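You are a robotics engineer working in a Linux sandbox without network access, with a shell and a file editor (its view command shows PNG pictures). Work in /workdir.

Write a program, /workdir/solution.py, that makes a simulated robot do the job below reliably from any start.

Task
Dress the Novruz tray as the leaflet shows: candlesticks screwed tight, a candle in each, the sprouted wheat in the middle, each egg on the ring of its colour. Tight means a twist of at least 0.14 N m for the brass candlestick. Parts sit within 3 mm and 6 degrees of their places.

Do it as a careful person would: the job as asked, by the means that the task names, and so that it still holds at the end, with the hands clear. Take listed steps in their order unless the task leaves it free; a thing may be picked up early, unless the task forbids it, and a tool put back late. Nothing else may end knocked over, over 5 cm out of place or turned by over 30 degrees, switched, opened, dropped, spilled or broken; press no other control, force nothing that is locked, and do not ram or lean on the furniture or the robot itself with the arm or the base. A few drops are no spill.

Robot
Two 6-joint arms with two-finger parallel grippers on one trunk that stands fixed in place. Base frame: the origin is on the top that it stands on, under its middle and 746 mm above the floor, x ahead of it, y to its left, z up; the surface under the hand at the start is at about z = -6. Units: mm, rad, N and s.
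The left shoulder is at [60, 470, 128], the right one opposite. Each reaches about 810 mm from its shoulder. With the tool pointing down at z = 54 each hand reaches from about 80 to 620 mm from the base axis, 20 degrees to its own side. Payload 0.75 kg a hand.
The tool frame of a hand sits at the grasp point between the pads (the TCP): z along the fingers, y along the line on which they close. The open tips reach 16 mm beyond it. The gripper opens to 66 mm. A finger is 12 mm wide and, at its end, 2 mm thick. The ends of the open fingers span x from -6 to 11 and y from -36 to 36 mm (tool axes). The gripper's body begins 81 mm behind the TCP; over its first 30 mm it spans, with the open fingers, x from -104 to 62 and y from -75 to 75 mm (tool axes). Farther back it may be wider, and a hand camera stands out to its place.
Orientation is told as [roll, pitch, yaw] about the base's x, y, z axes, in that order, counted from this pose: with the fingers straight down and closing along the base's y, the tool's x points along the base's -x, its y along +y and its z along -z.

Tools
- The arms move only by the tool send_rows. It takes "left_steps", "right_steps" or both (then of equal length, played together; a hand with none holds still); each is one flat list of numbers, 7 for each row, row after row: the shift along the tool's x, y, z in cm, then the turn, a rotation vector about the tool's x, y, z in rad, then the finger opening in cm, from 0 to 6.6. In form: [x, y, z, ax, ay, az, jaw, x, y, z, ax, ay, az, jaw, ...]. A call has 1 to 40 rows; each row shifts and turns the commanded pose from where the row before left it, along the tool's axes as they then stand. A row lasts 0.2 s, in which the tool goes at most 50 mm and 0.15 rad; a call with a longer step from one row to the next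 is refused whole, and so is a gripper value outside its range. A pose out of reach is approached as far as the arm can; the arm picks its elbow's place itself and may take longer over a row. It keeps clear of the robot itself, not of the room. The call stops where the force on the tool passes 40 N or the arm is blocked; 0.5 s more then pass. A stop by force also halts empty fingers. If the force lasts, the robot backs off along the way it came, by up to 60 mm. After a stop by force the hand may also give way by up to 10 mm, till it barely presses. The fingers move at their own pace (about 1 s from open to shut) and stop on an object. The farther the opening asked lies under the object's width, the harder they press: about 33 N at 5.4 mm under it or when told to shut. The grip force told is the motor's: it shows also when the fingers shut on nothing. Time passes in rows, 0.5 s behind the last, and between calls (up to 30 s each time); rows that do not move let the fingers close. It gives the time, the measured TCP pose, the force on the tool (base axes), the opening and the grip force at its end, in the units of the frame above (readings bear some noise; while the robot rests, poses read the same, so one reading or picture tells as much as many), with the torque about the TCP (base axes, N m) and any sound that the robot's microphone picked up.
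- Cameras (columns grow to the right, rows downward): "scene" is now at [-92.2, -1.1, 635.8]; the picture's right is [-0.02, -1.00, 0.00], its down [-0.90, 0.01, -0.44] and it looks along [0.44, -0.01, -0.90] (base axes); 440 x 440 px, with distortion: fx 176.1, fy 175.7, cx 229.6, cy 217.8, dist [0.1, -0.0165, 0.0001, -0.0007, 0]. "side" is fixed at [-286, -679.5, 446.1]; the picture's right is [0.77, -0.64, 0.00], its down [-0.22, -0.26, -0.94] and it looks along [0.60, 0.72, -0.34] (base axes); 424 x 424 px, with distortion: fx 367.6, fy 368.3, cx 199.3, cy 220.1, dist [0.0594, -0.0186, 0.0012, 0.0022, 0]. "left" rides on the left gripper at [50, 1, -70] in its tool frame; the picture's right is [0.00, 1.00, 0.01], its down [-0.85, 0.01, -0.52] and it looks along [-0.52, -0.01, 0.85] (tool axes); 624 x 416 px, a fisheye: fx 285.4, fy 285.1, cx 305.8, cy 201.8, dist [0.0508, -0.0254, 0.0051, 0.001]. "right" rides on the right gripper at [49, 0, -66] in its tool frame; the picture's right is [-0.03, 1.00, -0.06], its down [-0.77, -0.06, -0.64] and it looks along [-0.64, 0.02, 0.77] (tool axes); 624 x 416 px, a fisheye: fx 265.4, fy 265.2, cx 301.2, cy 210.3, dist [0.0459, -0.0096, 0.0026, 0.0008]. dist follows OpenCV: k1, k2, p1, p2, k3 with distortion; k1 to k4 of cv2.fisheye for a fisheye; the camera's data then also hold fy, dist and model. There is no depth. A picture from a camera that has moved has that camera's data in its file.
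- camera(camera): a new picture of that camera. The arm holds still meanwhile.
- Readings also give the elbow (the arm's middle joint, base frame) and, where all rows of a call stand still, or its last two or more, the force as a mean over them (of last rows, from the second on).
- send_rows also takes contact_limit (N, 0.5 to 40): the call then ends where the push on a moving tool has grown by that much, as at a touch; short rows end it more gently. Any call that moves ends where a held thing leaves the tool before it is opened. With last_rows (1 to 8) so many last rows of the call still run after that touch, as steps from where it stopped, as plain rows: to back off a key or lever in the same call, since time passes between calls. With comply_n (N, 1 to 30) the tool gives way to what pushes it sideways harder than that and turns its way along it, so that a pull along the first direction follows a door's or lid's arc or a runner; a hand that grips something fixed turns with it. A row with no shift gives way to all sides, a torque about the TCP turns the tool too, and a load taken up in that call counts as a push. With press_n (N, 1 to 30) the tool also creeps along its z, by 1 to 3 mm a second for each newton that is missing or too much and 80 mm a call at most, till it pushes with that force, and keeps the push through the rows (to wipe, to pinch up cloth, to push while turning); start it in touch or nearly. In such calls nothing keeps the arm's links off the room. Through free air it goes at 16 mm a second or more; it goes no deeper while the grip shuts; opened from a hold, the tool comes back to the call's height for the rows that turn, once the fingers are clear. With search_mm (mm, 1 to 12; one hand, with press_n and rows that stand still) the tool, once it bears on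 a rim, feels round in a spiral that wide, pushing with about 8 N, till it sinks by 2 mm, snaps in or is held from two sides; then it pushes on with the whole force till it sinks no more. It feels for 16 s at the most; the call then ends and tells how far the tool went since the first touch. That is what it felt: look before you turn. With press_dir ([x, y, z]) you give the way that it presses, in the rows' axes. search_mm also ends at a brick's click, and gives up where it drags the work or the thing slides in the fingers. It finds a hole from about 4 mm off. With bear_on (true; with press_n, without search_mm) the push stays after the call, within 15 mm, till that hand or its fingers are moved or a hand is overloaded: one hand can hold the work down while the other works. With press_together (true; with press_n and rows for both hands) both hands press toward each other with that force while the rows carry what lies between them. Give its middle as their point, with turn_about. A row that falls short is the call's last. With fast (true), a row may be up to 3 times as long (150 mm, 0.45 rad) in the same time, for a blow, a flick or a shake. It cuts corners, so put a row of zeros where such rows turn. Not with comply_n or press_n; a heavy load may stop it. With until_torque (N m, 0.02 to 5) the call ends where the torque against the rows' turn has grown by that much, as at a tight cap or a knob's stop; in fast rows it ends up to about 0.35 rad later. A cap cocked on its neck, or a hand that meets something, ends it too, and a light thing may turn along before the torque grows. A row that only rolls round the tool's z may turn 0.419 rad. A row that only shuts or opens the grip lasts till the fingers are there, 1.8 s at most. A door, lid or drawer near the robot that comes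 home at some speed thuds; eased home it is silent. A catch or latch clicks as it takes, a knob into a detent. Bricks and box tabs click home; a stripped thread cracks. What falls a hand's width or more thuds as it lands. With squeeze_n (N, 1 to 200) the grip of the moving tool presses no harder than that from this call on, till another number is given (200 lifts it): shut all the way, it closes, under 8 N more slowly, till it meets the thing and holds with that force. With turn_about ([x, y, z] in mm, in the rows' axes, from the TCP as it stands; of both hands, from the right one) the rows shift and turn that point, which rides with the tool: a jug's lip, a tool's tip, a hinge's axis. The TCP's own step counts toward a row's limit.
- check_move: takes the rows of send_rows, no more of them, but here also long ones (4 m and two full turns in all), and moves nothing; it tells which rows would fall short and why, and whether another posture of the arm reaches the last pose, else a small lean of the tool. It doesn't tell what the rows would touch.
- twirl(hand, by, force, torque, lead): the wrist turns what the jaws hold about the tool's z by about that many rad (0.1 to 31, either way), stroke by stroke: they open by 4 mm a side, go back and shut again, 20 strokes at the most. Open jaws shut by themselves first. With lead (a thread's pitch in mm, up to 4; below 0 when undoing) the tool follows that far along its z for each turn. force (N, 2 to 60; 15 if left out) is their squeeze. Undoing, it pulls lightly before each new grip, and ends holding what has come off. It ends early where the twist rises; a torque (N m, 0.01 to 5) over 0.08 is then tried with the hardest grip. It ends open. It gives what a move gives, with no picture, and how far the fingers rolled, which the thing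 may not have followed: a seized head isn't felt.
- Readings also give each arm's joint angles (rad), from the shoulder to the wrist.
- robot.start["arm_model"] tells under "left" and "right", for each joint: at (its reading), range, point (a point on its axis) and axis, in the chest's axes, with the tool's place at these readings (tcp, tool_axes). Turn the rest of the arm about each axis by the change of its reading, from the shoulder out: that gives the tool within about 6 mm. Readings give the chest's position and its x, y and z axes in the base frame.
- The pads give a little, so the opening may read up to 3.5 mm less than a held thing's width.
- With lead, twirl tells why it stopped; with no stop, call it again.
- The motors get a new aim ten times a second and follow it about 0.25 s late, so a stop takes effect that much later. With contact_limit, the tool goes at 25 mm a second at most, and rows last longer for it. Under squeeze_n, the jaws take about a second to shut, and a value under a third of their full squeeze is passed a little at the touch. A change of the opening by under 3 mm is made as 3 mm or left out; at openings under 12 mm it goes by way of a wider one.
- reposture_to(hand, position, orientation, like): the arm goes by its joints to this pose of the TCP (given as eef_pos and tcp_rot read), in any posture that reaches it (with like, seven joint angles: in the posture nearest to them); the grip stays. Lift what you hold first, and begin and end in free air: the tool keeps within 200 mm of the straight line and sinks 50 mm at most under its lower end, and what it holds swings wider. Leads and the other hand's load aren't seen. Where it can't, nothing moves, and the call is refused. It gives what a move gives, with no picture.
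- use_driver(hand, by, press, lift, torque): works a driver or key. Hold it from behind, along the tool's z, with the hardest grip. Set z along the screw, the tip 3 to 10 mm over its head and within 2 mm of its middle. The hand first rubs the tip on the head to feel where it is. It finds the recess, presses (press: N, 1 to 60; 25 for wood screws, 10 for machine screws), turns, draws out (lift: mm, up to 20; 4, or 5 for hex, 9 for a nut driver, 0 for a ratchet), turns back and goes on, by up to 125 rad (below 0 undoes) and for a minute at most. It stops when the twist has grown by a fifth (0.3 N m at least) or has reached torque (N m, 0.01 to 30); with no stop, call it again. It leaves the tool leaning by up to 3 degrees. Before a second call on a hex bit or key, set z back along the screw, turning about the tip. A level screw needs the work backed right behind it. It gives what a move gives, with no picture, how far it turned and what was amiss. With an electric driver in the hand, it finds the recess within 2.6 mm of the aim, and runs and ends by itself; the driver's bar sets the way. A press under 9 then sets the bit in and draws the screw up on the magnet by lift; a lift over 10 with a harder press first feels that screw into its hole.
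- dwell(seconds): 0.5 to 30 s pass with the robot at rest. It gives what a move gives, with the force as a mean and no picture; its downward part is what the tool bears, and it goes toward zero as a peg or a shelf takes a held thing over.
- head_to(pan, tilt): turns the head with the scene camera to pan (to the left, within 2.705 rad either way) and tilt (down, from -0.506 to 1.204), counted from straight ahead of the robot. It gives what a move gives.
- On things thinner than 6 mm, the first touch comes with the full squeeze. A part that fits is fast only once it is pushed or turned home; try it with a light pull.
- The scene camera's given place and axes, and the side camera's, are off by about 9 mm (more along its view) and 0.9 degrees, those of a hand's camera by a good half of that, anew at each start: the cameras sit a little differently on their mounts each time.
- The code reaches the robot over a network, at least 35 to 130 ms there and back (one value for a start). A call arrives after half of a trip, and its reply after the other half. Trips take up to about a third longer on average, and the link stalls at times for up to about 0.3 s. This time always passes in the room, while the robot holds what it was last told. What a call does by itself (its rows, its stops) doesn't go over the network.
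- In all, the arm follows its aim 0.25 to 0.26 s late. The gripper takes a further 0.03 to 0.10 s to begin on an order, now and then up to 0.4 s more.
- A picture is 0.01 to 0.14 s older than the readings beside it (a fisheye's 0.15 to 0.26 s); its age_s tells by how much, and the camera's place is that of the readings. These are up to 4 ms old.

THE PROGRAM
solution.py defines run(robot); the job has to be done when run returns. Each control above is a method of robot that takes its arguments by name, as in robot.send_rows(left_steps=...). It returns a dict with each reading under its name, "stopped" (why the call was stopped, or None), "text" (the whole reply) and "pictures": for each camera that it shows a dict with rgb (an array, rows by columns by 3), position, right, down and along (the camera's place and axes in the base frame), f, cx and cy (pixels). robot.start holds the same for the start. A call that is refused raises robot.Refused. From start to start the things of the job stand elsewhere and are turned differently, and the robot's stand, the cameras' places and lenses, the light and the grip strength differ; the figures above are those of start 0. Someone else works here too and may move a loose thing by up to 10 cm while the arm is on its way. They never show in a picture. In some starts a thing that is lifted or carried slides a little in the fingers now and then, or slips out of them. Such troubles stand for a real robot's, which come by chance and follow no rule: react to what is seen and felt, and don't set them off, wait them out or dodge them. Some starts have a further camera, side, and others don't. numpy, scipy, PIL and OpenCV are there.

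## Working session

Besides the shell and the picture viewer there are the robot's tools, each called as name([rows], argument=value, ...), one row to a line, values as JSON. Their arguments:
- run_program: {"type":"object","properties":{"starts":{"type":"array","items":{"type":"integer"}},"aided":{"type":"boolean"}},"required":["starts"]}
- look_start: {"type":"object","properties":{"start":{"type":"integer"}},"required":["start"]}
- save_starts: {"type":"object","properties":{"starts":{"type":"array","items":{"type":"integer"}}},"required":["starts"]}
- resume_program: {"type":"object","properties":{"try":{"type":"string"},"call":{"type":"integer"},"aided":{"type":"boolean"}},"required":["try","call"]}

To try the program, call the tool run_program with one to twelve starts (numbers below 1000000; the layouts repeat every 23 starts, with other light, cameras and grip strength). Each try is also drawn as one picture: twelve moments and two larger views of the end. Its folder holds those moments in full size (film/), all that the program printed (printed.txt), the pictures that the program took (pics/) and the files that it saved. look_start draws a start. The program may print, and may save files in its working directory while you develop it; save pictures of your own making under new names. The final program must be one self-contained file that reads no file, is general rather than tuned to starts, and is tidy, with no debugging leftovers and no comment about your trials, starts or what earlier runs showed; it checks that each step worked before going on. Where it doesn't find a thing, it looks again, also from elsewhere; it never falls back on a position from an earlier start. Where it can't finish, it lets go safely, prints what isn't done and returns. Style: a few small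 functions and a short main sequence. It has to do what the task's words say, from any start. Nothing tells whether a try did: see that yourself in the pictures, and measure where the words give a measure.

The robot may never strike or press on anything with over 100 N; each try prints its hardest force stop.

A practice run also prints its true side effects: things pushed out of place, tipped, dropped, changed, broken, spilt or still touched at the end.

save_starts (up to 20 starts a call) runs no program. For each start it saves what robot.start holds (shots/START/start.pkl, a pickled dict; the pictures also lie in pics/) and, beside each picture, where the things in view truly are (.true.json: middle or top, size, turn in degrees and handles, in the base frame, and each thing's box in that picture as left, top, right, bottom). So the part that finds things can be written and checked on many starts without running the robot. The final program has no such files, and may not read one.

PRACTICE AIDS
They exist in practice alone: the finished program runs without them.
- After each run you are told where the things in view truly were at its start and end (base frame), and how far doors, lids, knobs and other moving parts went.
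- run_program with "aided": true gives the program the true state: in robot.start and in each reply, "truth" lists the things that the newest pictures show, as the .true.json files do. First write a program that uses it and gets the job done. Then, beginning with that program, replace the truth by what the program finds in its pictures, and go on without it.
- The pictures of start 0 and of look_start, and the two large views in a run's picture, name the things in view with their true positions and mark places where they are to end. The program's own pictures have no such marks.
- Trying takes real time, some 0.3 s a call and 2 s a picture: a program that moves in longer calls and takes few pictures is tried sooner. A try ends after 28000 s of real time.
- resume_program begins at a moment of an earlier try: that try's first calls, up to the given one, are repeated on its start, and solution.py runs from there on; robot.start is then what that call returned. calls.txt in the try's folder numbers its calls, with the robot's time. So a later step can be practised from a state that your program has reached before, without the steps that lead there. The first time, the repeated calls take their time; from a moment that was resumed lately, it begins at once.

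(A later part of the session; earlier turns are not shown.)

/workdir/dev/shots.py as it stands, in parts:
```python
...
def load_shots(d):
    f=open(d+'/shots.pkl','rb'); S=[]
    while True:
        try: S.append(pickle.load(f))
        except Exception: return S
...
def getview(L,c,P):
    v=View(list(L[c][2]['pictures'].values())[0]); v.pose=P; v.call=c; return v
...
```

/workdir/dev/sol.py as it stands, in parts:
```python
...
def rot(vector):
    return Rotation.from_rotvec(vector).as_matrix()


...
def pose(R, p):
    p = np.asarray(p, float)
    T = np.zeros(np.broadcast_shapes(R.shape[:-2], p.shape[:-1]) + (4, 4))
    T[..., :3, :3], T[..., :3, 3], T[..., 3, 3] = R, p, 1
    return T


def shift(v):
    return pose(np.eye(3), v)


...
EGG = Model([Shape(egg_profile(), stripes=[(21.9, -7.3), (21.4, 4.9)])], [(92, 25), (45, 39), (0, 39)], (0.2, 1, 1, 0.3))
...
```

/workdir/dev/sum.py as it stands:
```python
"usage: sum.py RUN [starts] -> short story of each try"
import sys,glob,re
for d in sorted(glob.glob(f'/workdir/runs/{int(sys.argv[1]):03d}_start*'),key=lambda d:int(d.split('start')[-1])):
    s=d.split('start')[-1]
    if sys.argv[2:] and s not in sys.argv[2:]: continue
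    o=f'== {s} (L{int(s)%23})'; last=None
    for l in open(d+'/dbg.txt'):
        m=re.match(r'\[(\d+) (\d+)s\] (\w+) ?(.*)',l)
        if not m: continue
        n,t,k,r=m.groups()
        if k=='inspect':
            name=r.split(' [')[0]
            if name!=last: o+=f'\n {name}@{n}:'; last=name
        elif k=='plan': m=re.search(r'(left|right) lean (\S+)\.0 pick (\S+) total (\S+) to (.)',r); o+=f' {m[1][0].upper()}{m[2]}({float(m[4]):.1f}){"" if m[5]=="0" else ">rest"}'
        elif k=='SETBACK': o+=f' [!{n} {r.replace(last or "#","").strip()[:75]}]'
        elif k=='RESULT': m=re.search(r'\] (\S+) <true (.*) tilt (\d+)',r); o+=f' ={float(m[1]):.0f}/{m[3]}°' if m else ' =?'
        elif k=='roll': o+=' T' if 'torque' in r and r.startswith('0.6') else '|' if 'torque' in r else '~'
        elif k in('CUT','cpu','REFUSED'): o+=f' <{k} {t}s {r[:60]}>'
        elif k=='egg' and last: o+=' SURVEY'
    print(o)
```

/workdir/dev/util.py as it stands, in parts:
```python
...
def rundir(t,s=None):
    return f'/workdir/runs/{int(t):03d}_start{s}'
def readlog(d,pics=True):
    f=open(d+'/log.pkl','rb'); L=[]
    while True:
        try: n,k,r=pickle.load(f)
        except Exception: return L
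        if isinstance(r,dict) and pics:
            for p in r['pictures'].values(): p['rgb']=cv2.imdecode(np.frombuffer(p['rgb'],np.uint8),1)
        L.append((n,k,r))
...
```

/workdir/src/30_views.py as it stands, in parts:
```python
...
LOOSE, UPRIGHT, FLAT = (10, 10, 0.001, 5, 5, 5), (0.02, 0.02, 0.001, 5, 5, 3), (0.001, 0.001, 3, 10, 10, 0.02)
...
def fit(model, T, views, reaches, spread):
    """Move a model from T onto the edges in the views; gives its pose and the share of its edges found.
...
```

```bash
cd /workdir && python3 dev/sum.py 18; cat dev/shots.py dev/full.py dev/calls.py dev/util.py; ls runs dev; df -h /workdir | tail -1
```

```text
== 0 (L0)
 candlestick@81: R-45(1.8) =0/0°~~~~| T =0/0° R-36(0.6) =1/0°~~~~| T =0/0°
 sprouted wheat@314: R-9(0.0) [!319 the pose is out of reach] R-9(0.1) [!350 it does not show between the fingers] R-9(0.1) [!363 it has been moved] R-18(0.1) [!377 the pose is out of reach] R-27(0.3) =1/0°
 green egg@430: L-54(1.9) =4/4°
 yellow egg@471: L-45(3.9) =1/0°
 blue egg@509: L-99(3.7)>rest L-54(1.4) =0/0°
 red egg@585: L-45(0.5) =0/1°
 candle@625: R-27(0.1) [!646 the tray is not where it was] R-27(0.2) =0/0° R-9(0.0) =0/0° <cpu 1285s 94.39 MB 371>
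== 4 (L4)
 candlestick@75: R-63(1.5) =0/0°~~~ [!142 it has come off its stud] =1/0°~|| T =1/0° R90(3.1)>rest R-45(0.3) =1/0°~~|| [!313 it has come off its stud] =0/0°| T =1/0°
 sprouted wheat@351: R-54(1.8) =1/0°
 blue egg@387: L0(0.6) =16/15° R-9(0.8) =3/3°
 green egg@454: L117(6.0)>rest R-54(1.9) [!508 right hand out of reach, approached as far as the arm can] R-63(2.8) =18/19° L-9(0.5) =1/0°
 red egg@591: L108(3.6)>rest L-63(1.0) =1/0°
 yellow egg@663: L-9(0.2) =9/7° L-9(0.2) =4/5°
 candle@729: R-9(0.0) <CUT 1332s > <cpu 1332s 120.95 MB 371>
== 9 (L9)
 candlestick@73: R-36(0.8) =1/0°~~~| T =0/0° R-36(0.2) =1/0°~~~| T =0/0°
 sprouted wheat@275: R-27(0.4) [!283 stopped in row 5 (right hand): the arm was blocked; the commanded pose is n] R-36(0.6) =3/0° L-9(0.0) =1/0°
 blue egg@376: L-54(2.1) =11/11° R-9(0.4) =4/5°
 green egg@446: L135(3.9)>rest L-54(1.5) [!510 left hand out of reach, approached as far as the arm can] =73/73° R-63(2.0) =1/1°
 red egg@558: L-45(0.5) =2/1°
 yellow egg@594: L-54(0.8) =1/0°
 candle@629: R-18(0.1) =0/0° <CUT 1304s > <cpu 1304s 94.4 MB 373>
== 15 (L15)
 candlestick@68: R54(2.6) =0/0°~~~| [!139 it has come off its stud] =0/0°|~| T =0/0° R-90(3.9)>rest R-36(0.3) [!241 it is not held as meant] R-63(1.0) =0/0°~~~| T =1/0°
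 sprouted wheat@351: R-27(0.3) =1/0°
 green egg@390: L-63(3.6)>rest R-45(1.0) =3/4°
 yellow egg@449: L126(4.2)>rest L-63(1.7) =0/1°
 blue egg@512: L-63(2.7)>rest L-9(0.3) =16/17° L-9(0.5) =1/0°
 red egg@604: L-63(3.0) =4/3°
 candle@640: R-18(0.1) =0/0° R-9(0.0) =0/0° <cpu 1306s 106.77 MB 372>
== 19 (L19)
 candlestick@72: R-45(1.5) =1/0°~~~| T =0/0° R-63(0.8) =0/0°~~ [!226 it has come off its stud] =0/0°~| T =2/0°
 sprouted wheat@278: R-54(0.7) =1/0°
 yellow egg@317: L-36(0.5) =11/166° R-9(0.5) =1/180°
 green egg@382: L-63(2.8)>rest L-9(0.4) =14/14° L-9(0.6) =4/5°
 red egg@495: L-63(4.4) =2/0°
 blue egg@532: L126(3.5)>rest L-63(1.0) =2/2°
 candle@597: R-36(0.2) [!617 the tray is not where it was] R-36(0.3) [!641 the tray is not where it was] R-36(0.5) [!667 the tray is not where it was] L-45(0.9) <CUT 1331s > <cpu 1331s 103.24 MB 372>
== 22 (L22)
 candlestick@73: R-63(0.9) =0/0°~~~| T =0/0° R-63(1.5) =0/0°~~~| T =0/0°
 sprouted wheat@266: R-99(3.3)>rest R-54(0.7) [!311 stopped in row 6 (right hand): the held thing left the tool; the commanded ] R-90(3.1)>rest R-54(0.7) =0/0°
 green egg@384: L99(3.9)>rest L-54(1.9) =2/2°
 yellow egg@453: L-63(3.6)>rest L-18(0.7) =2/4°
 blue egg@522: L45(3.0) =12/12° L-9(0.7) =3/4°
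 red egg@590: L-99(3.4)>rest L-63(1.1) =7/10° L-9(0.3) =2/0°
 candle@684: R-18(0.1) <CUT 1316s > <cpu 1316s 98.36 MB 372>
"usage: shots.py RUN START a b [name]  -> v/a.png with the fits of these calls"
import sys; from t4 import *
def load_shots(d):
    f=open(d+'/shots.pkl','rb'); S=[]
    while True:
        try: S.append(pickle.load(f))
        except Exception: return S
def model_of(name): return TRAY if name=='tray' else STICK if 'stick' in name else EGG if 'egg' in name else POT if 'wheat' in name else CANDLE
def getview(L,c,P):
    v=View(list(L[c][2]['pictures'].values())[0]); v.pose=P; v.call=c; return v
if __name__=='__main__':
    d=rundir(*sys.argv[1:3]); L=readlog(d); a,b=int(sys.argv[3]),int(sys.argv[4]); ims=[]
    for n,name,T,vs in load_shots(d):
        if a<=n<=b and (len(sys.argv)<6 or sys.argv[5] in name):
            for c,P,tool in vs:
                v=getview(L,c,P); m=model_of(name)
                im=show(m,T,v,300); cv2.putText(im,f'{c} {name}',(2,12),0,.45,(255,255,255)); ims.append(im)
                if os.environ.get('RAW'): ims.append(overlay(v,[],size=300,pad=8,box=v.project(apply(T,list(m.edges(apply(inv(T),P[:3,3])))[0]))))
    sheet(ims,4,'a.png')
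"usage: full.py RUN START call call ...  -> whole pictures with all fits of these calls"
import sys; from shots import *
d=rundir(*sys.argv[1:3]); L=readlog(d); S=load_shots(d); ims=[]
for call in map(int,sys.argv[3:]):
    items=[]; v=getview(L,call,np.eye(4))
    for n,name,T,vs in S:
        for c,P,tool in vs:
            if c==call:
                v.pose=P; p,_,_=model_of(name).edges(apply(inv(T),P[:3,3])); uv=v.project(apply(T,p))[::int(os.environ.get('N',2))]
                items.append((uv,(0,255,255) if name=='tray' else (255,0,255)))
    im=overlay(v,items,zoom=1,pad=0,box=[(0,0),(624,416)]); cv2.putText(im,str(call),(2,14),0,.5,(255,255,255)); ims.append(im)
sheet(ims,3 if len(ims)>4 else 2,'a.png')
import sys; from util import *
L=readlog(rundir(*sys.argv[1:3]),False); a,b=int(sys.argv[3]),int(sys.argv[4])
for i,(n,k,r) in list(enumerate(L))[a:b+1]:
    s=k.get('hand') or k.get('camera') or ('left' if 'left_steps' in k else 'right')
    kk={x:(len(v)//7 if 'steps' in x else v) for x,v in k.items() if x not in('like','orientation','position','hand')}
    if n=='camera' or isinstance(r,str): print(i,n,s,r if isinstance(r,str) else ''); continue
    extra={x:v for x,v in r.items() if not x.startswith(('left_','right_','chest','head','left j','right j')) and x not in('text','time','truth','pictures','arm_model') and v}
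    print(i,r['time'],n if n!='send_rows' else '',kk,r[s+'_eef_pos'],r[s+'_tcp_rot'],'F',r[s+'_force'],'gap',r[s+'_finger_gap'],r[s+'_gripper_force'],extra or '')
import json,glob,os,pickle,cv2,numpy as np
def loadpic(path):
    p=json.load(open(path[:-4]+'.json')); p['rgb']=cv2.imread(path)[...,::-1].copy(); p['path']=path
    for k in ['position','right','down','along','dist']: p[k]=np.array(p[k],float)
    return p
def start(s): return pickle.load(open(f'/workdir/shots/{s}/start.pkl','rb'))
def truth(s): return json.load(open(f'/workdir/shots/{s}/pics/000_scene.true.json'))['things']
def sheet(ims,cols,path,scale=1):
    h=max(i.shape[0] for i in ims); w=max(i.shape[1] for i in ims)
    ims=[cv2.copyMakeBorder(np.ascontiguousarray(i),0,h-i.shape[0],0,w-i.shape[1],0) for i in ims]
    ims+=[ims[0]*0]*(-len(ims)%cols)
    o=np.vstack([np.hstack(ims[i:i+cols]) for i in range(0,len(ims),cols)])
    if scale!=1: o=cv2.resize(o,None,fx=scale,fy=scale,interpolation=cv2.INTER_AREA if scale<1 else cv2.INTER_CUBIC)
    cv2.imwrite('/workdir/v/'+path,o[...,::-1] if o.ndim==3 else o)
def rundir(t,s=None):
    return f'/workdir/runs/{int(t):03d}_start{s}'
def readlog(d,pics=True):
    f=open(d+'/log.pkl','rb'); L=[]
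    while True:
        try: n,k,r=pickle.load(f)
        except Exception: return L
        if isinstance(r,dict) and pics:
            for p in r['pictures'].values(): p['rgb']=cv2.imdecode(np.frombuffer(p['rgb'],np.uint8),1)
        L.append((n,k,r))
def overlay(view,items,zoom=3,pad=25,box=None,size=None):
    "items: list of (uv array, colour)"
    allp=np.vstack([u for u,c in items]) if box is None else np.array(box)
    H,W=view.rgb.shape[:2]
    x0,y0=np.clip(allp.min(0)-pad,0,[W-20,H-20]).astype(int); x1,y1=np.clip(allp.max(0)+pad,[x0+10,y0+10],[W,H]).astype(int)
    if size: zoom=size/max(x1-x0,y1-y0)
    im=cv2.resize(view.lens['rgb'][y0:y1,x0:x1],None,fx=zoom,fy=zoom,interpolation=cv2.INTER_CUBIC)
    for uv,c in items:
        for u in uv: cv2.circle(im,tuple(np.round((((u-[x0,y0]+.5)*zoom)-.5)*16).astype(int).tolist()),12,c,-1,cv2.LINE_AA,4)
    return im
def views_of(t,s,View):
    out=pickle.load(open(rundir(t,s)+'/out.pkl','rb')); V=[]
    L=None
    for v in out['views']:
        if v['pic']['rgb'] is None:
            L=L or readlog(rundir(t,s)); v['pic']=L[v['call']][2]['pictures'][v['side']]
        w=View(v['pic']); w.pose=v['pose']; w.d=v; w.tag=v['tag']; V.append(w)
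    return out,V
dev:
__pycache__
base.py
build.sh
cal1.pkl
cal1.py
cal2.py
cal3.py
cal4.py
calls.py
design.py
dyed.pkl
ed.py
exp2.py
exp3.py
exp4.py
exp5.py
exp6.py
exp_cal.py
full.py
lay.py
lead.py
limit.txt
pot.pkl
prof.py
prof2.py
rec.py
resume.txt
shots.py
sol.py
stick.pkl
sum.py
t1.py
t10.py
t11.py
t12.py
t13.py
t14.py
t15.py
t16.py
t17.py
t18.py
t19.py
t2.py
t20.py
t21.py
t22.py
t23.py
t24.py
t3.py
t4.py
t5.py
t6.pkl
t6.py
t7.py
t8.py
t9.py
util.py
vis.py

runs:
003_start0
004_start0
004_start1
004_start2
004_start3
005_start0
005_start18
005_start22
005_start4
006_start4
007_start11
007_start15
008_start11
008_start15
008_start16
008_start18
008_start19
008_start4
008_start8
008_start9
010_start15
011_start15
011_start4
012_start0
012_start15
013_start15
014_start15
015_start15
016_start15
017_start15
018_start0
018_start15
018_start19
018_start22
018_start4
018_start9
/dev/vda        252G  4.0G   78G   5% /
```

```bash
cd /workdir && awk -F'[][ ]' '$2>=310 && $2<=385' runs/018_start19/dbg.txt | grep -v "settle\|travel" | cut -c1-170
```

```text
[311 679s] inspect sprouted wheat [323.2  67.4  52.4] 0.73 0.54 0.54 <err -0.4 0.6 3.3 tilt 0>
[311 679s] tray [-0.4  1.1  1.2] 0.81
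[311 679s] RESULT sprouted wheat [ 0.5 -0.2  2. ] 0.73 <true 0.0 0.0 -0.4 tilt 0>
[311 679s] CK
[317 693s] inspect yellow egg [302.5 428.9  15.3] 63.95 0.65 0.65 <err -2.8 -2.0 0.2 tilt 116>
[317 693s] plan yellow egg left lean -36.0 pick 0.08 total 0.47 to 0 0.0
[319 699s] hover [-0.7  0.1 -3.1] 0.89 0.61 <err -3.4 -1.9 -2.9 tilt 116>
[324 707s] grip 0 39.0
[326 709s] held [-0.2  0.1 -1.6] 0.81 0.59 tilt 65.46 <err -3.3 -1.2 -2.5 tilt 116>
[326 709s] carry 0.6 [-1.4  0.7  1.5  0.8  0.9 -1.6]
[328 714s] held [ 0.2 -0.3 -0.5] 0.33 0.57 tilt 0.2 <err 3.6 -1.0 1.5 tilt 179>
[328 714s] tray [0.2 0.7 0.9] 0.66
[328 714s]   rel [-1.1 -5.4 16.3] <true -4.4 -3.7 15.6 tilt 179>
[331 718s] held [ 0.1  0.1 -0.7] 0.97 0.5 tilt 1.18 <err 3.3 -0.4 2.5 tilt 179>
[331 718s] tray [-0.1  0.5  1.1] 0.65
[331 718s]   rel [ 1.3 -0.8 10.1] <true -2.4 0.3 8.6 tilt 179>
[337 725s] held [-0.3  0.  -2.7] 2.75 0.56 tilt 2.11 <err 1.8 -0.0 4.3 tilt 175>
[337 725s] tray [0.4 0.5 1.1] 0.64
[337 725s]   rel [-0.9 -1.   3. ] <true -1.4 -0.7 -0.4 tilt 175>
[339 728s] grip 53.76 53.8
[340 730s] CK
[342 734s] find_tray [-0.1  0.3 -0. ] [0.6, 0.6]
[346 740s] inspect yellow egg [268.8   3.4  31.7] 11.37 0.66 0.66 <err 2.7 -1.1 2.6 tilt 166>
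[346 740s] tray [0.1 0.1 0.7] 0.77
[346 740s] RESULT yellow egg [ 1.7  2.9 -0.5] 11.37 <true 0.6 0.3 -2.4 tilt 166>
[346 740s] plan yellow egg right lean -9.0 pick 0.31 total 0.45 to 0 0.0
[349 750s] hover [-1.6  0.2  1.1] 0.57 0.72 <err 1.1 -0.9 3.8 tilt 166>
[353 756s] grip 0 40.6
[355 758s] held [-2.2 -0.1 -3.5] 5.77 0.7 tilt 11.9 <err 0.7 -0.7 3.3 tilt 167>
[355 758s] carry 0.75 [ 1.2  0.8  1.1 -0.2  1.2  0.5]
[357 761s] held [-0.2 -0.1  0.8] 0.61 0.68 tilt 0.58 <err 0.5 -0.7 2.2 tilt 178>
[357 761s] tray [-0.1  0.2  0.6] 0.74
[357 761s]   rel [ 0.3  0.8 17.3] <true -0.4 2.3 15.6 tilt 178>
[359 764s] held [ 0.2  0.  -0.6] 0.08 0.73 tilt 0.05 <err 0.4 -0.8 3.3 tilt 179>
[359 764s] tray [-0.2  0.   0.1] 0.68
[359 764s]   rel [-0.6  0.3  9.9] <true -1.4 1.3 6.6 tilt 179>
[365 772s] held [ 0.3  0.  -0.2] 0.64 0.66 tilt 0.55 <err -0.5 -0.2 2.9 tilt 179>
[365 772s] tray [0.  0.2 0.7] 0.6
[365 772s]   rel [-0.9 -0.5 -0.1] <true -0.4 0.3 -2.4 tilt 179>
[367 775s] grip 53.76 54.2
[368 777s] CK
[371 780s] find_tray [-0.4 -0.4 -0. ] [0.64, 0.64]
[376 785s] inspect yellow egg [263.9   4.2  32.7] 1.04 0.75 0.75 <err 0.1 -0.9 3.6 tilt 180>
[376 785s] tray [-0.2  0.5  1. ] 0.79
[376 785s] RESULT yellow egg [-0.  -1.1  0.5] 1.04 <true -1.4 1.3 -2.4 tilt 180>
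[376 785s] CK
[382 797s] inspect green egg [521.1 308.9  13.6] 101.48 0.91 0.91 <err -0.8 1.6 -0.5 tilt 101>
[382 797s] plan green egg left lean -63.0 pick 0.13 total 2.82 to [348.1 299.5  31.2] 0.0
[384 801s] hover [0.3 0.9 1. ] 0.17 0.84 <err -0.6 2.5 0.5 tilt 101>
```

```bash
cd /workdir/dev && RAW=1 python3 shots.py 18 19 317 346 egg && cat t4.py | head -30; grep -h "inspect.*egg" ../runs/018*/dbg.txt | cut -c1-120
```

```text
from sol import *; from util import *
np.set_printoptions(precision=2,suppress=True,linewidth=170)
def rect(w,T,e1,e2,r1,r2,res=0.25,step=10):
    a=np.arange(*r1,res); b=np.arange(*r2,res)
    P=a[None,:,None]*e1+b[:,None,None]*e2
    uv=np.float32(w.project(apply(T,P.reshape(-1,3))).reshape(len(b),len(a),2))
    im=cv2.remap(w.lens['rgb'],uv[...,0],uv[...,1],cv2.INTER_CUBIC)
    im=np.uint8(255*(im/255)**0.6); g=im.copy()
    for v in range(int(np.ceil(r1[0]/step)*step),r1[1],step):
        x=int((v-r1[0])/res); cv2.line(g,(x,0),(x,len(b)),(0,255,255),1); cv2.putText(im,str(v),(x+1,10),0,0.35,(255,255,0))
    for v in range(int(np.ceil(r2[0]/step)*step),r2[1],step):
        y=int((v-r2[0])/res); cv2.line(g,(0,y),(len(a),y),(0,255,255),1); cv2.putText(im,str(v),(0,y-1),0,0.35,(255,255,0))
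    return cv2.addWeighted(im,.8,g,.2,0)
if __name__=='__main__':
    out,V=views_of(5,0,View); H=[w for w in V if w.tag in('hand','jaw')]
    for w in H:
        if w.tag=='hand': print(apply(inv(w.d['other']),w.pose[:3,3]),w.d['ogap'])
    sheet([w.lens['rgb'] for w in H],4,'a.png',0.7)
def gauge(tray,s):
    tr=truth(s%23)[0]; return pose(tray[:3,:3]/size(tray),tray[:3,3])@inv(pose(rot(Z*np.radians(tr['yaw'])),[*tr['centre'][:2],tr['foot_top_z'][0]]))
SETS=[(8,s) for s in (4,8,9,11,15,16,18,19)]+[(5,0),(5,22)]
def show(m,T,w,size=260,reach=2):
    M=w.match(m,T,reach); P,_,_=m.edges(apply(inv(T),w.pose[:3,3]))
    return overlay(w,[(w.project(apply(T,P)),(0,255,255)),(M.targets,(255,0,255))],size=size,pad=8)
def side(w,T,hw,hh,res):
    e=apply(inv(T),w.pose[:3,3]); return rect(w,T,unit(np.cross(Z,e)),Z,(-hw,hw),(-hh,hh),res,5)
[430 804s] inspect green egg [374.7 381.6  15.9] 84.51 0.85 0.85 <err 0.8 0.5 0.5 tilt 84>
[466 863s] inspect green egg [391.1 -73.4  36.4] 3.85 0.9 0.9 <err 0.8 -0.7 2.1 tilt 4>
[471 875s] inspect yellow egg [271.5 151.   15.9] 84.39 0.93 0.93 <err 1.1 0.2 0.5 tilt 85>
[505 926s] inspect yellow egg [232.8 -64.2  35.5] 0.54 0.83 0.83 <err -0.8 1.1 2.1 tilt 0>
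[509 934s] inspect blue egg [485.2 238.5  16.3] 84.85 0.79 0.79 <err -0.2 0.8 0.9 tilt 84>
[545 985s] inspect blue egg [181.2 117.4  15.5] 101.14 0.9 0.9 <err 0.4 1.1 0.1 tilt 101>
[581 1033s] inspect blue egg [397.   33.4  35.8] 0.34 0.89 0.89 <err 0.7 1.2 2.4 tilt 0>
[585 1039s] inspect red egg [227.8 330.6  24.4] 84.18 0.9 0.9 <err 0.7 1.0 1.0 tilt 84>
[620 1088s] inspect red egg [238.8  40.2  35.4] 0.35 0.79 0.79 <err -0.1 0.4 2.1 tilt 1>
[390 793s] inspect green egg [ 72.2 195.6  18.2] 101.46 0.9 0.9 <err -2.7 0.2 1.5 tilt 101>
[417 835s] inspect green egg [206.4 211.6  36.7] 3.06 0.9 0.9 <err 0.2 -0.3 1.9 tilt 4>
[444 882s] inspect green egg [327.7 -58.1  36.7] 3.21 0.92 0.92 <err -0.4 -0.5 2.9 tilt 4>
[449 892s] inspect yellow egg [204.8 389.   18.1] 100.8 0.9 0.9 <err -1.1 1.0 1.3 tilt 101>
[478 930s] inspect yellow egg [ 99.9 166.7  18.3] 101.12 0.95 0.95 <err 0.0 0.2 1.5 tilt 101>
[507 979s] inspect yellow egg [186.5 -36.8  37.5] 0.42 0.79 0.79 <err -0.4 1.5 2.7 tilt 1>
[512 986s] inspect blue egg [375.2 335.9  18.2] 101.38 0.88 0.88 <err 0.1 1.9 1.4 tilt 101>
[541 1032s] inspect blue egg [277.8 230.6  34.8] 0.11 0.97 0.97 <err 0.4 0.0 1.0 tilt 0>
[573 1081s] inspect blue egg [343.2  38.7  35.9] 16.11 0.89 0.89 <err 0.2 1.0 2.1 tilt 17>
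[600 1121s] inspect blue egg [341.5  38.7  36.3] 0.98 0.93 0.93 <err 0.6 1.4 2.5 tilt 0>
[604 1127s] inspect red egg [384.8 150.2  18. ] 84.18 0.9 0.9 <err -0.7 0.1 0.2 tilt 85>
[635 1175s] inspect red egg [198.7  57.8  35.3] 4.23 0.88 0.88 <err -0.8 1.0 1.5 tilt 3>
[317 693s] inspect yellow egg [302.5 428.9  15.3] 63.95 0.65 0.65 <err -2.8 -2.0 0.2 tilt 116>
[346 740s] inspect yellow egg [268.8   3.4  31.7] 11.37 0.66 0.66 <err 2.7 -1.1 2.6 tilt 166>
[376 785s] inspect yellow egg [263.9   4.2  32.7] 1.04 0.75 0.75 <err 0.1 -0.9 3.6 tilt 180>
[382 797s] inspect green egg [521.1 308.9  13.6] 101.48 0.91 0.91 <err -0.8 1.6 -0.5 tilt 101>
[412 845s] inspect green egg [348.3 298.2  31.1] 1.24 0.91 0.91 <err -2.4 0.5 1.0 tilt 0>
[447 897s] inspect green egg [405.3  36.7  32.4] 14.45 0.85 0.85 <err -0.1 0.3 1.4 tilt 14>
[491 966s] inspect green egg [404.   38.7  33.2] 3.79 0.81 0.81 <err 0.8 1.5 2.1 tilt 5>
[495 973s] inspect red egg [342.5 221.2  14.1] 101.2 0.84 0.84 <err -1.7 0.3 0.0 tilt 101>
[528 1026s] inspect red egg [244.1  96.5  31.1] 2.46 0.76 0.76 <err 0.3 -1.1 1.0 tilt 0>
[532 1035s] inspect blue egg [133.9 288.3  12.7] 101.51 0.89 0.89 <err -1.3 -1.1 -1.4 tilt 101>
[562 1077s] inspect blue egg [180.3 197.8  12.9] 100.89 0.91 0.91 <err -0.4 0.1 -1.2 tilt 101>
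[592 1125s] inspect blue egg [381.5 130.7  31.9] 2.41 0.67 0.67 <err -0.6 0.9 0.8 tilt 2>
[384 780s] inspect green egg [355.2 154.3  11.9] 101.05 0.93 0.93 <err -0.1 1.8 -0.2 tilt 101>
[417 826s] inspect green egg [382.3 117.5  11.7] 101.04 0.92 0.92 <err -0.7 1.1 -0.4 tilt 101>
[449 883s] inspect green egg [286.1 -75.6  30.1] 2.05 0.91 0.91 <err 1.1 1.6 1.0 tilt 2>
[453 889s] inspect yellow egg [214.  422.8  12.6] 101.04 0.95 0.95 <err -2.2 0.7 0.5 tilt 101>
[485 936s] inspect yellow egg [222.2 315.6  30.9] 2.75 0.8 0.8 <err -1.5 1.3 0.9 tilt 2>
[518 995s] inspect yellow egg [145.3 -32.2  30.6] 2.01 0.82 0.82 <err 1.1 0.3 1.5 tilt 4>
[522 1002s] inspect blue egg [265.  270.1  20.4] 100.93 0.9 0.9 <err -0.4 1.1 1.3 tilt 101>
[553 1051s] inspect blue egg [316.6  16.3  30.8] 12.35 0.87 0.87 <err 0.9 1.5 1.7 tilt 12>
[586 1096s] inspect blue egg [316.3  18.9  31.1] 2.64 0.87 0.87 <err 0.8 2.2 2.0 tilt 4>
[590 1102s] inspect red egg [162.6 158.3  11.9] 101.1 0.95 0.95 <err -0.5 -0.1 -0.2 tilt 101>
[618 1146s] inspect red egg [ 99.7 120.2  11.9] 101.35 0.94 0.94 <err -0.4 -0.4 -0.2 tilt 101>
[650 1198s] inspect red egg [172.5  62.4  29.7] 7.36 0.8 0.8 <err -1.7 1.1 0.5 tilt 10>
[679 1241s] inspect red egg [175.   60.3  29.1] 2.04 0.8 0.8 <err 0.3 -0.2 0.9 tilt 0>
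[387 740s] inspect blue egg [381.1 336.6  33.3] 1.38 0.69 0.69 <err -0.6 2.4 -0.8 tilt 0>
[419 795s] inspect blue egg [244.3 -69.5  34.2] 15.74 0.93 0.93 <err 1.0 -0.4 0.1 tilt 15>
[449 839s] inspect blue egg [241.8 -70.5  35.9] 2.94 0.93 0.93 <err 2.2 -0.9 1.7 tilt 3>
[454 851s] inspect green egg [244.4 383.7  17.3] 100.57 0.93 0.93 <err 0.3 1.2 0.1 tilt 101>
[485 893s] inspect green egg [181.2 197.7  17.6] 100.86 0.97 0.97 <err -2.5 -0.4 0.5 tilt 101>
[516 956s] inspect green egg [180.4 199.7  17.1] 100.85 0.98 0.98 <err -5.7 -0.1 -0.1 tilt 101>
[545 1009s] inspect green egg [153.9 -29.4  36.2] 37.34 0.68 0.68 <err -0.0 0.5 2.0 tilt 19>
[549 1017s] inspect green egg [153.1 -31.2  35.1] 18.27 0.8 0.8 <err -0.7 -1.2 0.9 tilt 19>
[587 1070s] inspect green egg [155.1 -29.   35.3] 1.09 0.63 0.63 <err 1.0 -1.4 2.1 tilt 0>
[591 1076s] inspect red egg [314.5  90.4  21.3] 39.0 0.5 0.2 <err -82.9 18.2 4.1 tilt 101>
[595 1088s] inspect red egg [401.   67.8  11.6] 79.83 0.76 0.48 <err 3.6 -4.5 -5.7 tilt 101>
[599 1095s] inspect red egg [397.9  73.2  18. ] 101.56 0.78 0.78 <err 0.6 1.0 0.8 tilt 101>
[628 1144s] inspect red egg [ 99.8 159.9  17.9] 101.08 0.93 0.93 <err -1.6 -1.5 0.7 tilt 101>
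[659 1188s] inspect red egg [300.   61.3  36.4] 0.62 0.71 0.71 <err 0.6 1.9 2.2 tilt 0>
[663 1195s] inspect yellow egg [304.3 261.5  36.1] 1.53 0.8 0.8 <err -2.8 1.2 1.9 tilt 0>
[693 1235s] inspect yellow egg [213.6  98.5  36.1] 8.69 0.57 0.57 <err -0.3 -0.8 1.9 tilt 7>
[723 1278s] inspect yellow egg [213.5 100.6  35.9] 4.08 0.55 0.55 <err -0.4 -0.8 1.6 tilt 5>
[376 700s] inspect blue egg [276.2 294.4  30.1] 92.81 0.92 0.92 <err -0.6 0.2 0.7 tilt 93>
[407 759s] inspect blue egg [333.9 -77.   40.6] 11.26 0.78 0.78 <err 0.6 0.7 1.1 tilt 11>
[441 810s] inspect blue egg [331.9 -77.4  40.6] 3.98 0.73 0.73 <err 0.5 0.7 2.1 tilt 5>
[446 824s] inspect green egg [229.  476.5  20.6] 101.29 0.94 0.94 <err -2.4 0.6 0.1 tilt 101>
[476 862s] inspect green egg [179.5 199.6  20.4] 101.08 0.91 0.91 <err -0.2 -0.5 -0.1 tilt 101>
[519 1004s] inspect green egg [240.1 -38.8  38.5] 72.75 0.86 0.86 <err 0.4 -0.5 1.0 tilt 73>
[553 1054s] inspect green egg [235.  -37.9  41.6] 0.54 0.79 0.79 <err -1.1 -0.5 2.1 tilt 1>
[558 1067s] inspect red egg [413.2 213.8  29.6] 82.87 0.95 0.95 <err -0.2 0.0 0.1 tilt 83>
[590 1122s] inspect red egg [391.7  70.   38.8] 1.58 0.76 0.76 <err 0.4 0.0 0.3 tilt 1>
[594 1128s] inspect yellow egg [559.2 334.8  21.9] 84.53 0.87 0.87 <err 0.5 -0.2 1.4 tilt 85>
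[623 1172s] inspect yellow egg [293.8 108.5  38.7] 0.97 0.73 0.73 <err -0.1 -0.3 0.2 tilt 0>
```

View /workdir/v/a.png

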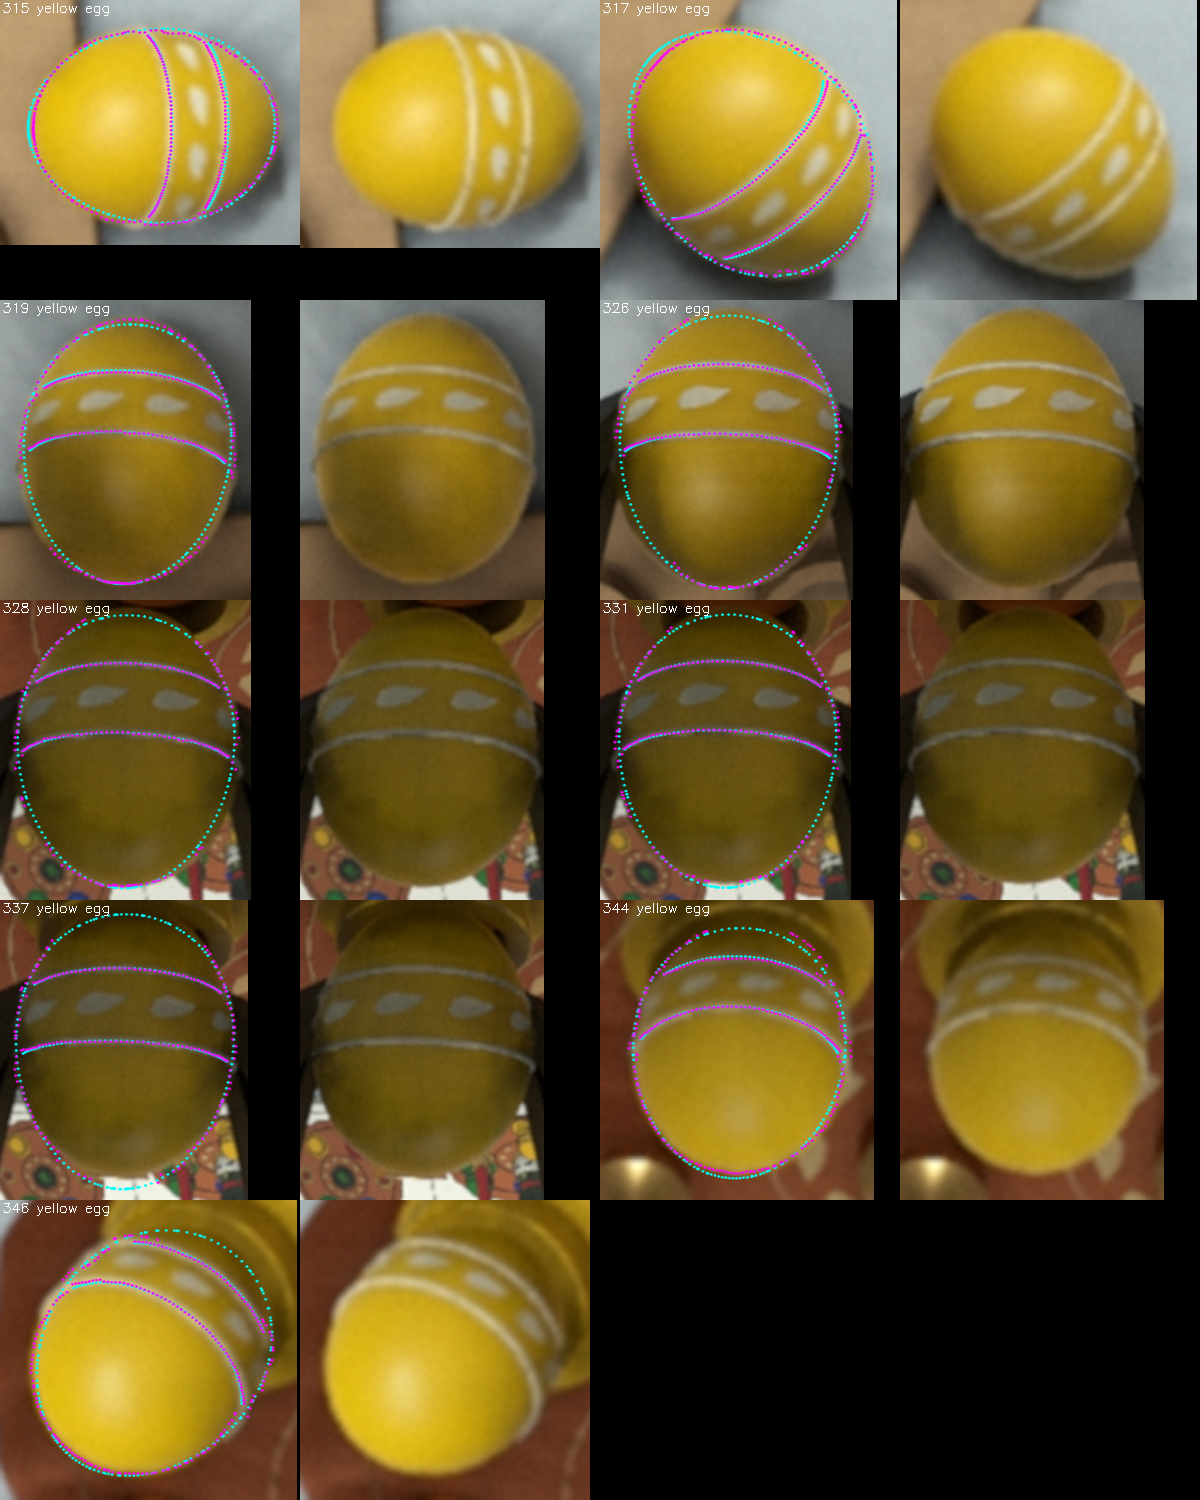

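```bash
cd /workdir/dev && cat > t25.py <<'E'
from shots import *
FLIP=shift(-2.4*Z)@pose(rot(np.pi*X),[0,0,0])
for s in (0,4,9,15,19,22):
    d=rundir(18,s); L=readlog(d); o={1:[],2:[]}
    for n,name,T,vs in load_shots(d):
        if 'egg' not in name: continue
        V=[getview(L,c,P) for c,P,_ in vs]
        a=fit(EGG,T,V,(11,8,6,4,3,2,2),LOOSE)[1]; b=fit(EGG,T@FLIP,V,(11,8,6,4,3,2,2),LOOSE)[1]
        o[len(V)].append(f'{n}{name[0]}:{a*100:.0f}/{b*100:.0f}')
    print(s,'two',*o[2]); print(s,'one',*o[1])
E
python3 t25.py
```

```text
0 two 430g:85/48 466g:92/67 471y:93/50 505y:82/62 509b:79/54 545b:90/55 581b:89/74 585r:90/55 620r:79/61
0 one 432g:90/51 439g:81/40 442g:72/53 446g:70/51 453g:74/41 473y:93/65 480y:83/60 483y:75/57 486y:75/53 495y:72/52 512b:84/48 520b:74/44 523b:70/41 528b:71/39 534b:66/47 548b:92/52 554b:78/48 557b:64/54 561b:66/56 569b:70/41 587r:90/60 594r:83/56 597r:70/57 600r:73/52 609r:65/51
4 two 387b:70/58 419b:92/75 449b:94/74 454g:93/67 485g:97/60 516g:98/63 545g:70/68 549g:80/73 587g:62/52 591r:49/52 595r:74/89 599r:79/47 628r:93/62 659r:73/61 663y:79/57 693y:56/50 723y:54/49
4 one 389b:86/64 397b:60/43 399b:62/42 401b:66/40 408b:66/44 422b:81/71 430b:77/52 432b:75/44 434b:70/47 439b:72/39 456g:96/54 464g:82/52 466g:78/55 468g:80/54 476g:79/50 489g:87/49 498g:78/44 520g:89/61 526g:79/60 529g:61/53 531g:51/47 536g:75/58 553g:85/58 561g:71/50 564g:65/50 567g:73/54 576g:58/48 601r:84/61 609r:71/56 611r:84/65 614r:85/66 618r:86/66 630r:91/61 638r:73/44 641r:76/53 644r:67/61 649r:65/47 665y:60/66 672y:71/47 674y:76/47 676y:77/51 681y:74/51 695y:76/62 701y:70/53 703y:77/43 706y:77/52 713y:80/46
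9 two 376b:92/51 407b:75/58 441b:75/64 446g:93/52 476g:90/53 519g:85/59 553g:81/61 558r:96/54 590r:79/62 594y:86/55 623y:74/62
9 one 378b:91/50 385b:76/41 387b:78/58 390b:78/58 397b:73/51 411b:89/55 420b:72/45 422b:67/51 425b:74/49 431b:75/48 448g:91/60 456g:71/63 458g:75/62 461g:66/66 466g:71/62 478g:90/44 485g:77/43 488g:60/48 494g:58/55 503g:65/60 523g:87/53 530g:71/46 533g:71/58 536g:79/53 542g:72/48 561r:95/59 567r:78/66 569r:79/62 572r:80/56 579r:82/48 596y:92/49 604y:80/49 606y:78/54 609y:74/62 614y:76/42
15 two 390g:90/59 417g:89/67 444g:94/70 449y:89/55 478y:95/52 507y:78/58 512b:88/56 541b:96/74 573b:89/69 600b:93/72 604r:89/59 635r:87/57
15 one 392g:89/49 399g:74/46 401g:70/55 404g:72/54 408g:72/47 420g:86/53 426g:73/58 428g:73/56 430g:76/62 434g:75/57 451y:85/62 459y:77/60 461y:74/58 465y:75/57 469y:76/58 480y:88/58 487y:77/49 489y:75/58 492y:76/54 496y:76/50 514b:78/54 521b:73/48 523b:67/54 526b:72/44 532b:68/50 543b:78/80 550b:71/54 552b:74/54 556b:74/45 564b:84/47 575b:82/66 582b:80/49 584b:69/48 586b:69/41 591b:66/41 606r:90/40 615r:70/45 618r:68/52 620r:74/51 626r:75/41
19 two 317y:63/94 346y:66/73 376y:71/72 382g:91/60 412g:91/62 447g:82/64 491g:84/57 495r:84/61 528r:71/60 532b:89/57 562b:92/61 592b:67/62
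19 one 319y:58/88 326y:60/74 328y:57/70 331y:51/71 337y:58/56 349y:78/74 355y:68/72 357y:65/64 359y:75/59 365y:60/70 384g:85/61 392g:70/57 394g:81/56 397g:67/58 403g:62/44 414g:76/65 421g:74/48 424g:72/43 428g:75/47 436g:75/41 450g:82/66 464g:73/55 467g:78/50 471g:76/45 480g:67/42 497r:93/54 505r:81/50 507r:79/51 512r:65/65 518r:68/56 534b:88/53 542b:80/51 544b:80/47 548b:83/47 552b:79/50 564b:85/57 572b:79/49 574b:59/43 578b:42/57 582b:62/43
22 two 384g:92/56 417g:92/55 449g:89/64 453y:94/57 485y:74/55 518y:77/56 522b:90/51 553b:87/66 586b:85/68 590r:95/52 618r:94/61 650r:76/54 679r:80/56
22 one 386g:91/62 394g:85/57 396g:79/53 398g:74/56 406g:79/60 420g:87/49 428g:77/41 430g:75/54 433g:80/58 440g:76/44 455y:80/63 462y:61/55 465y:69/64 468y:74/42 476y:75/51 488y:72/63 495y:84/46 497y:77/48 501y:85/45 509y:80/44 524b:74/56 530b:91/91 532b:93/95 535b:96/88 543b:94/92 556b:86/56 564b:70/47 566b:65/50 568b:67/48 575b:72/48 592r:94/42 598r:65/49 600r:66/49 602r:69/45 609r:71/47 620r:91/59 628r:73/50 630r:73/58 633r:62/61 641r:72/47 653r:81/71 659r:72/46 661r:65/56 663r:60/58 669r:68/53
```

```bash
cd /workdir && awk -F'[][ ]' '$2>=310 && $2<=428' runs/018_start0/dbg.txt | grep -v "settle\|travel\|CK" | cut -c1-150; cd dev; python3 shots.py 18 0 314 400 wheat
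```

```text
[314 621s] inspect sprouted wheat [ 361.  -400.    54.5] 0.22 0.61 0.61 <err 0.8 0.3 1.2 tilt 0>
[314 621s] plan sprouted wheat right lean -9.0 pick 0.02 total 0.03 to 0 0.0
[316 626s] hover [-1.4  0.7  1.7] 26.15 0.96 <err -0.7 1.1 2.9 tilt 0>
[318 628s] grip 66 65.9
[322 634s] find_tray [ 0.2  0.1 -0. ] [0.87, 0.88]
[326 640s] inspect sprouted wheat [ 360.9 -400.3   58. ] 4.11 0.66 0.66 <err 0.7 -0.1 4.7 tilt 0>
[330 650s] inspect sprouted wheat [ 361.5 -399.7   54.7] 0.09 0.59 0.59 <err 1.4 0.5 1.3 tilt 0>
[330 650s] plan sprouted wheat right lean -9.0 pick 0.06 total 0.07 to 0 0.0
[332 656s] hover [  0.2  -4.  -13.1] 29.8 0.86 <err 1.6 -3.5 -11.8 tilt 0>
[340 674s] grip 0 53.6
[342 676s] held [ 8.   1.8 -6.8] 9.12 0.28 tilt 32.05 <err 0.5 10.0 -14.4 tilt 6>
[349 686s] grip 66 65.9
[353 692s] find_tray [-0.1 -0.1  0. ] [0.9, 0.9]
[357 699s] inspect sprouted wheat [ 360.9 -398.5   55.1] 0.21 0.57 0.57 <err 0.6 0.7 1.7 tilt 0>
[357 699s] plan sprouted wheat right lean -9.0 pick 0.06 total 0.07 to 0 0.0
[360 709s] hover [  0.8   7.  -18.5] 28.48 0.9 <err 1.4 7.7 -16.8 tilt 0>
[362 712s] grip 66 65.9
[366 718s] find_tray [0. 0. 0.] [0.92, 0.92]
[371 726s] inspect sprouted wheat [ 360.7 -398.6   54.8] 0.21 0.61 0.61 <err 0.3 0.6 1.5 tilt 0>
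[371 726s] plan sprouted wheat right lean -18.0 pick 0.09 total 0.12 to 0 0.0
[374 729s] hover [-0.8 -0.5  1.2] 28.04 0.9 <err -0.6 0.1 2.6 tilt 0>
[376 732s] grip 66 65.9
[380 739s] find_tray [-0.1  0.1 -0. ] [0.92, 0.92]
[386 746s] inspect sprouted wheat [ 359.8 -398.7   54.6] 1.31 0.65 0.65 <err -0.5 0.4 1.2 tilt 0>
[386 746s] plan sprouted wheat right lean -27.0 pick 0.2 total 0.3 to 0 0.0
[389 749s] hover [-0.5  1.5 -1.6] 2.24 0.58 <err -1.0 1.9 -0.4 tilt 0>
[394 758s] grip 0 58.1
[397 759s] held [ 0.   0.4 -2.3] 0.56 0.58 tilt 0.68 <err -0.5 1.1 0.9 tilt 1>
[397 759s] carry 0.16 [ 0.9  1.   0.7  0.4  1.7 -2.1]
[400 764s] held [ 0.  -0.1 -0.1] 0.17 0.6 tilt 0.39 <err -0.1 0.2 1.3 tilt 1>
[400 764s] tray [-0.   0.   0.2] 0.82
[400 764s]   rel [-0.8  1.  25.2] <true -1.0 1.0 24.2 tilt 1>
[404 768s] held [0. 0. 0.] 0.04 0.59 tilt 0.51 <err -0.9 0.1 1.7 tilt 1>
[404 768s] tray [-0.2  0.2  0.4] 0.78
[404 768s]   rel [ 0.2 -1.4 19.3] <true 1.0 -1.0 18.2 tilt 1>
[410 775s] held [0.  0.  0.2] 0.7 0.51 tilt 0.52 <err -0.0 0.8 0.3 tilt 1>
[410 775s] tray [-0.   0.2  0.7] 0.42
[410 775s]   rel [ 0.2 -0.8  1.7] <true 0.0 -1.0 2.2 tilt 1>
[413 778s] held [-0.5  0.1  0.1] 1.14 0.47 tilt 0.74 <err -0.5 0.5 0.6 tilt 1>
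[413 778s] tray [0.1 0.  0.1] 0.33
[413 778s]   rel [-0.  -0.7  0.5] <true 0.0 -1.0 0.2 tilt 1>
[415 780s] grip 66 65.9
[419 786s] find_tray [0.1 0.1 0. ] [0.82, 0.82]
[425 792s] inspect sprouted wheat [315.1 -16.8  54.7] 0.68 0.64 0.64 <err 0.9 0.4 1.4 tilt 0>
[425 792s] tray [ 0.3 -0.2  0.3] 0.95
[425 792s] RESULT sprouted wheat [ 0.3 -0.3  0.1] 0.68 <true -1.0 -1.0 -0.8 tilt 0>
```

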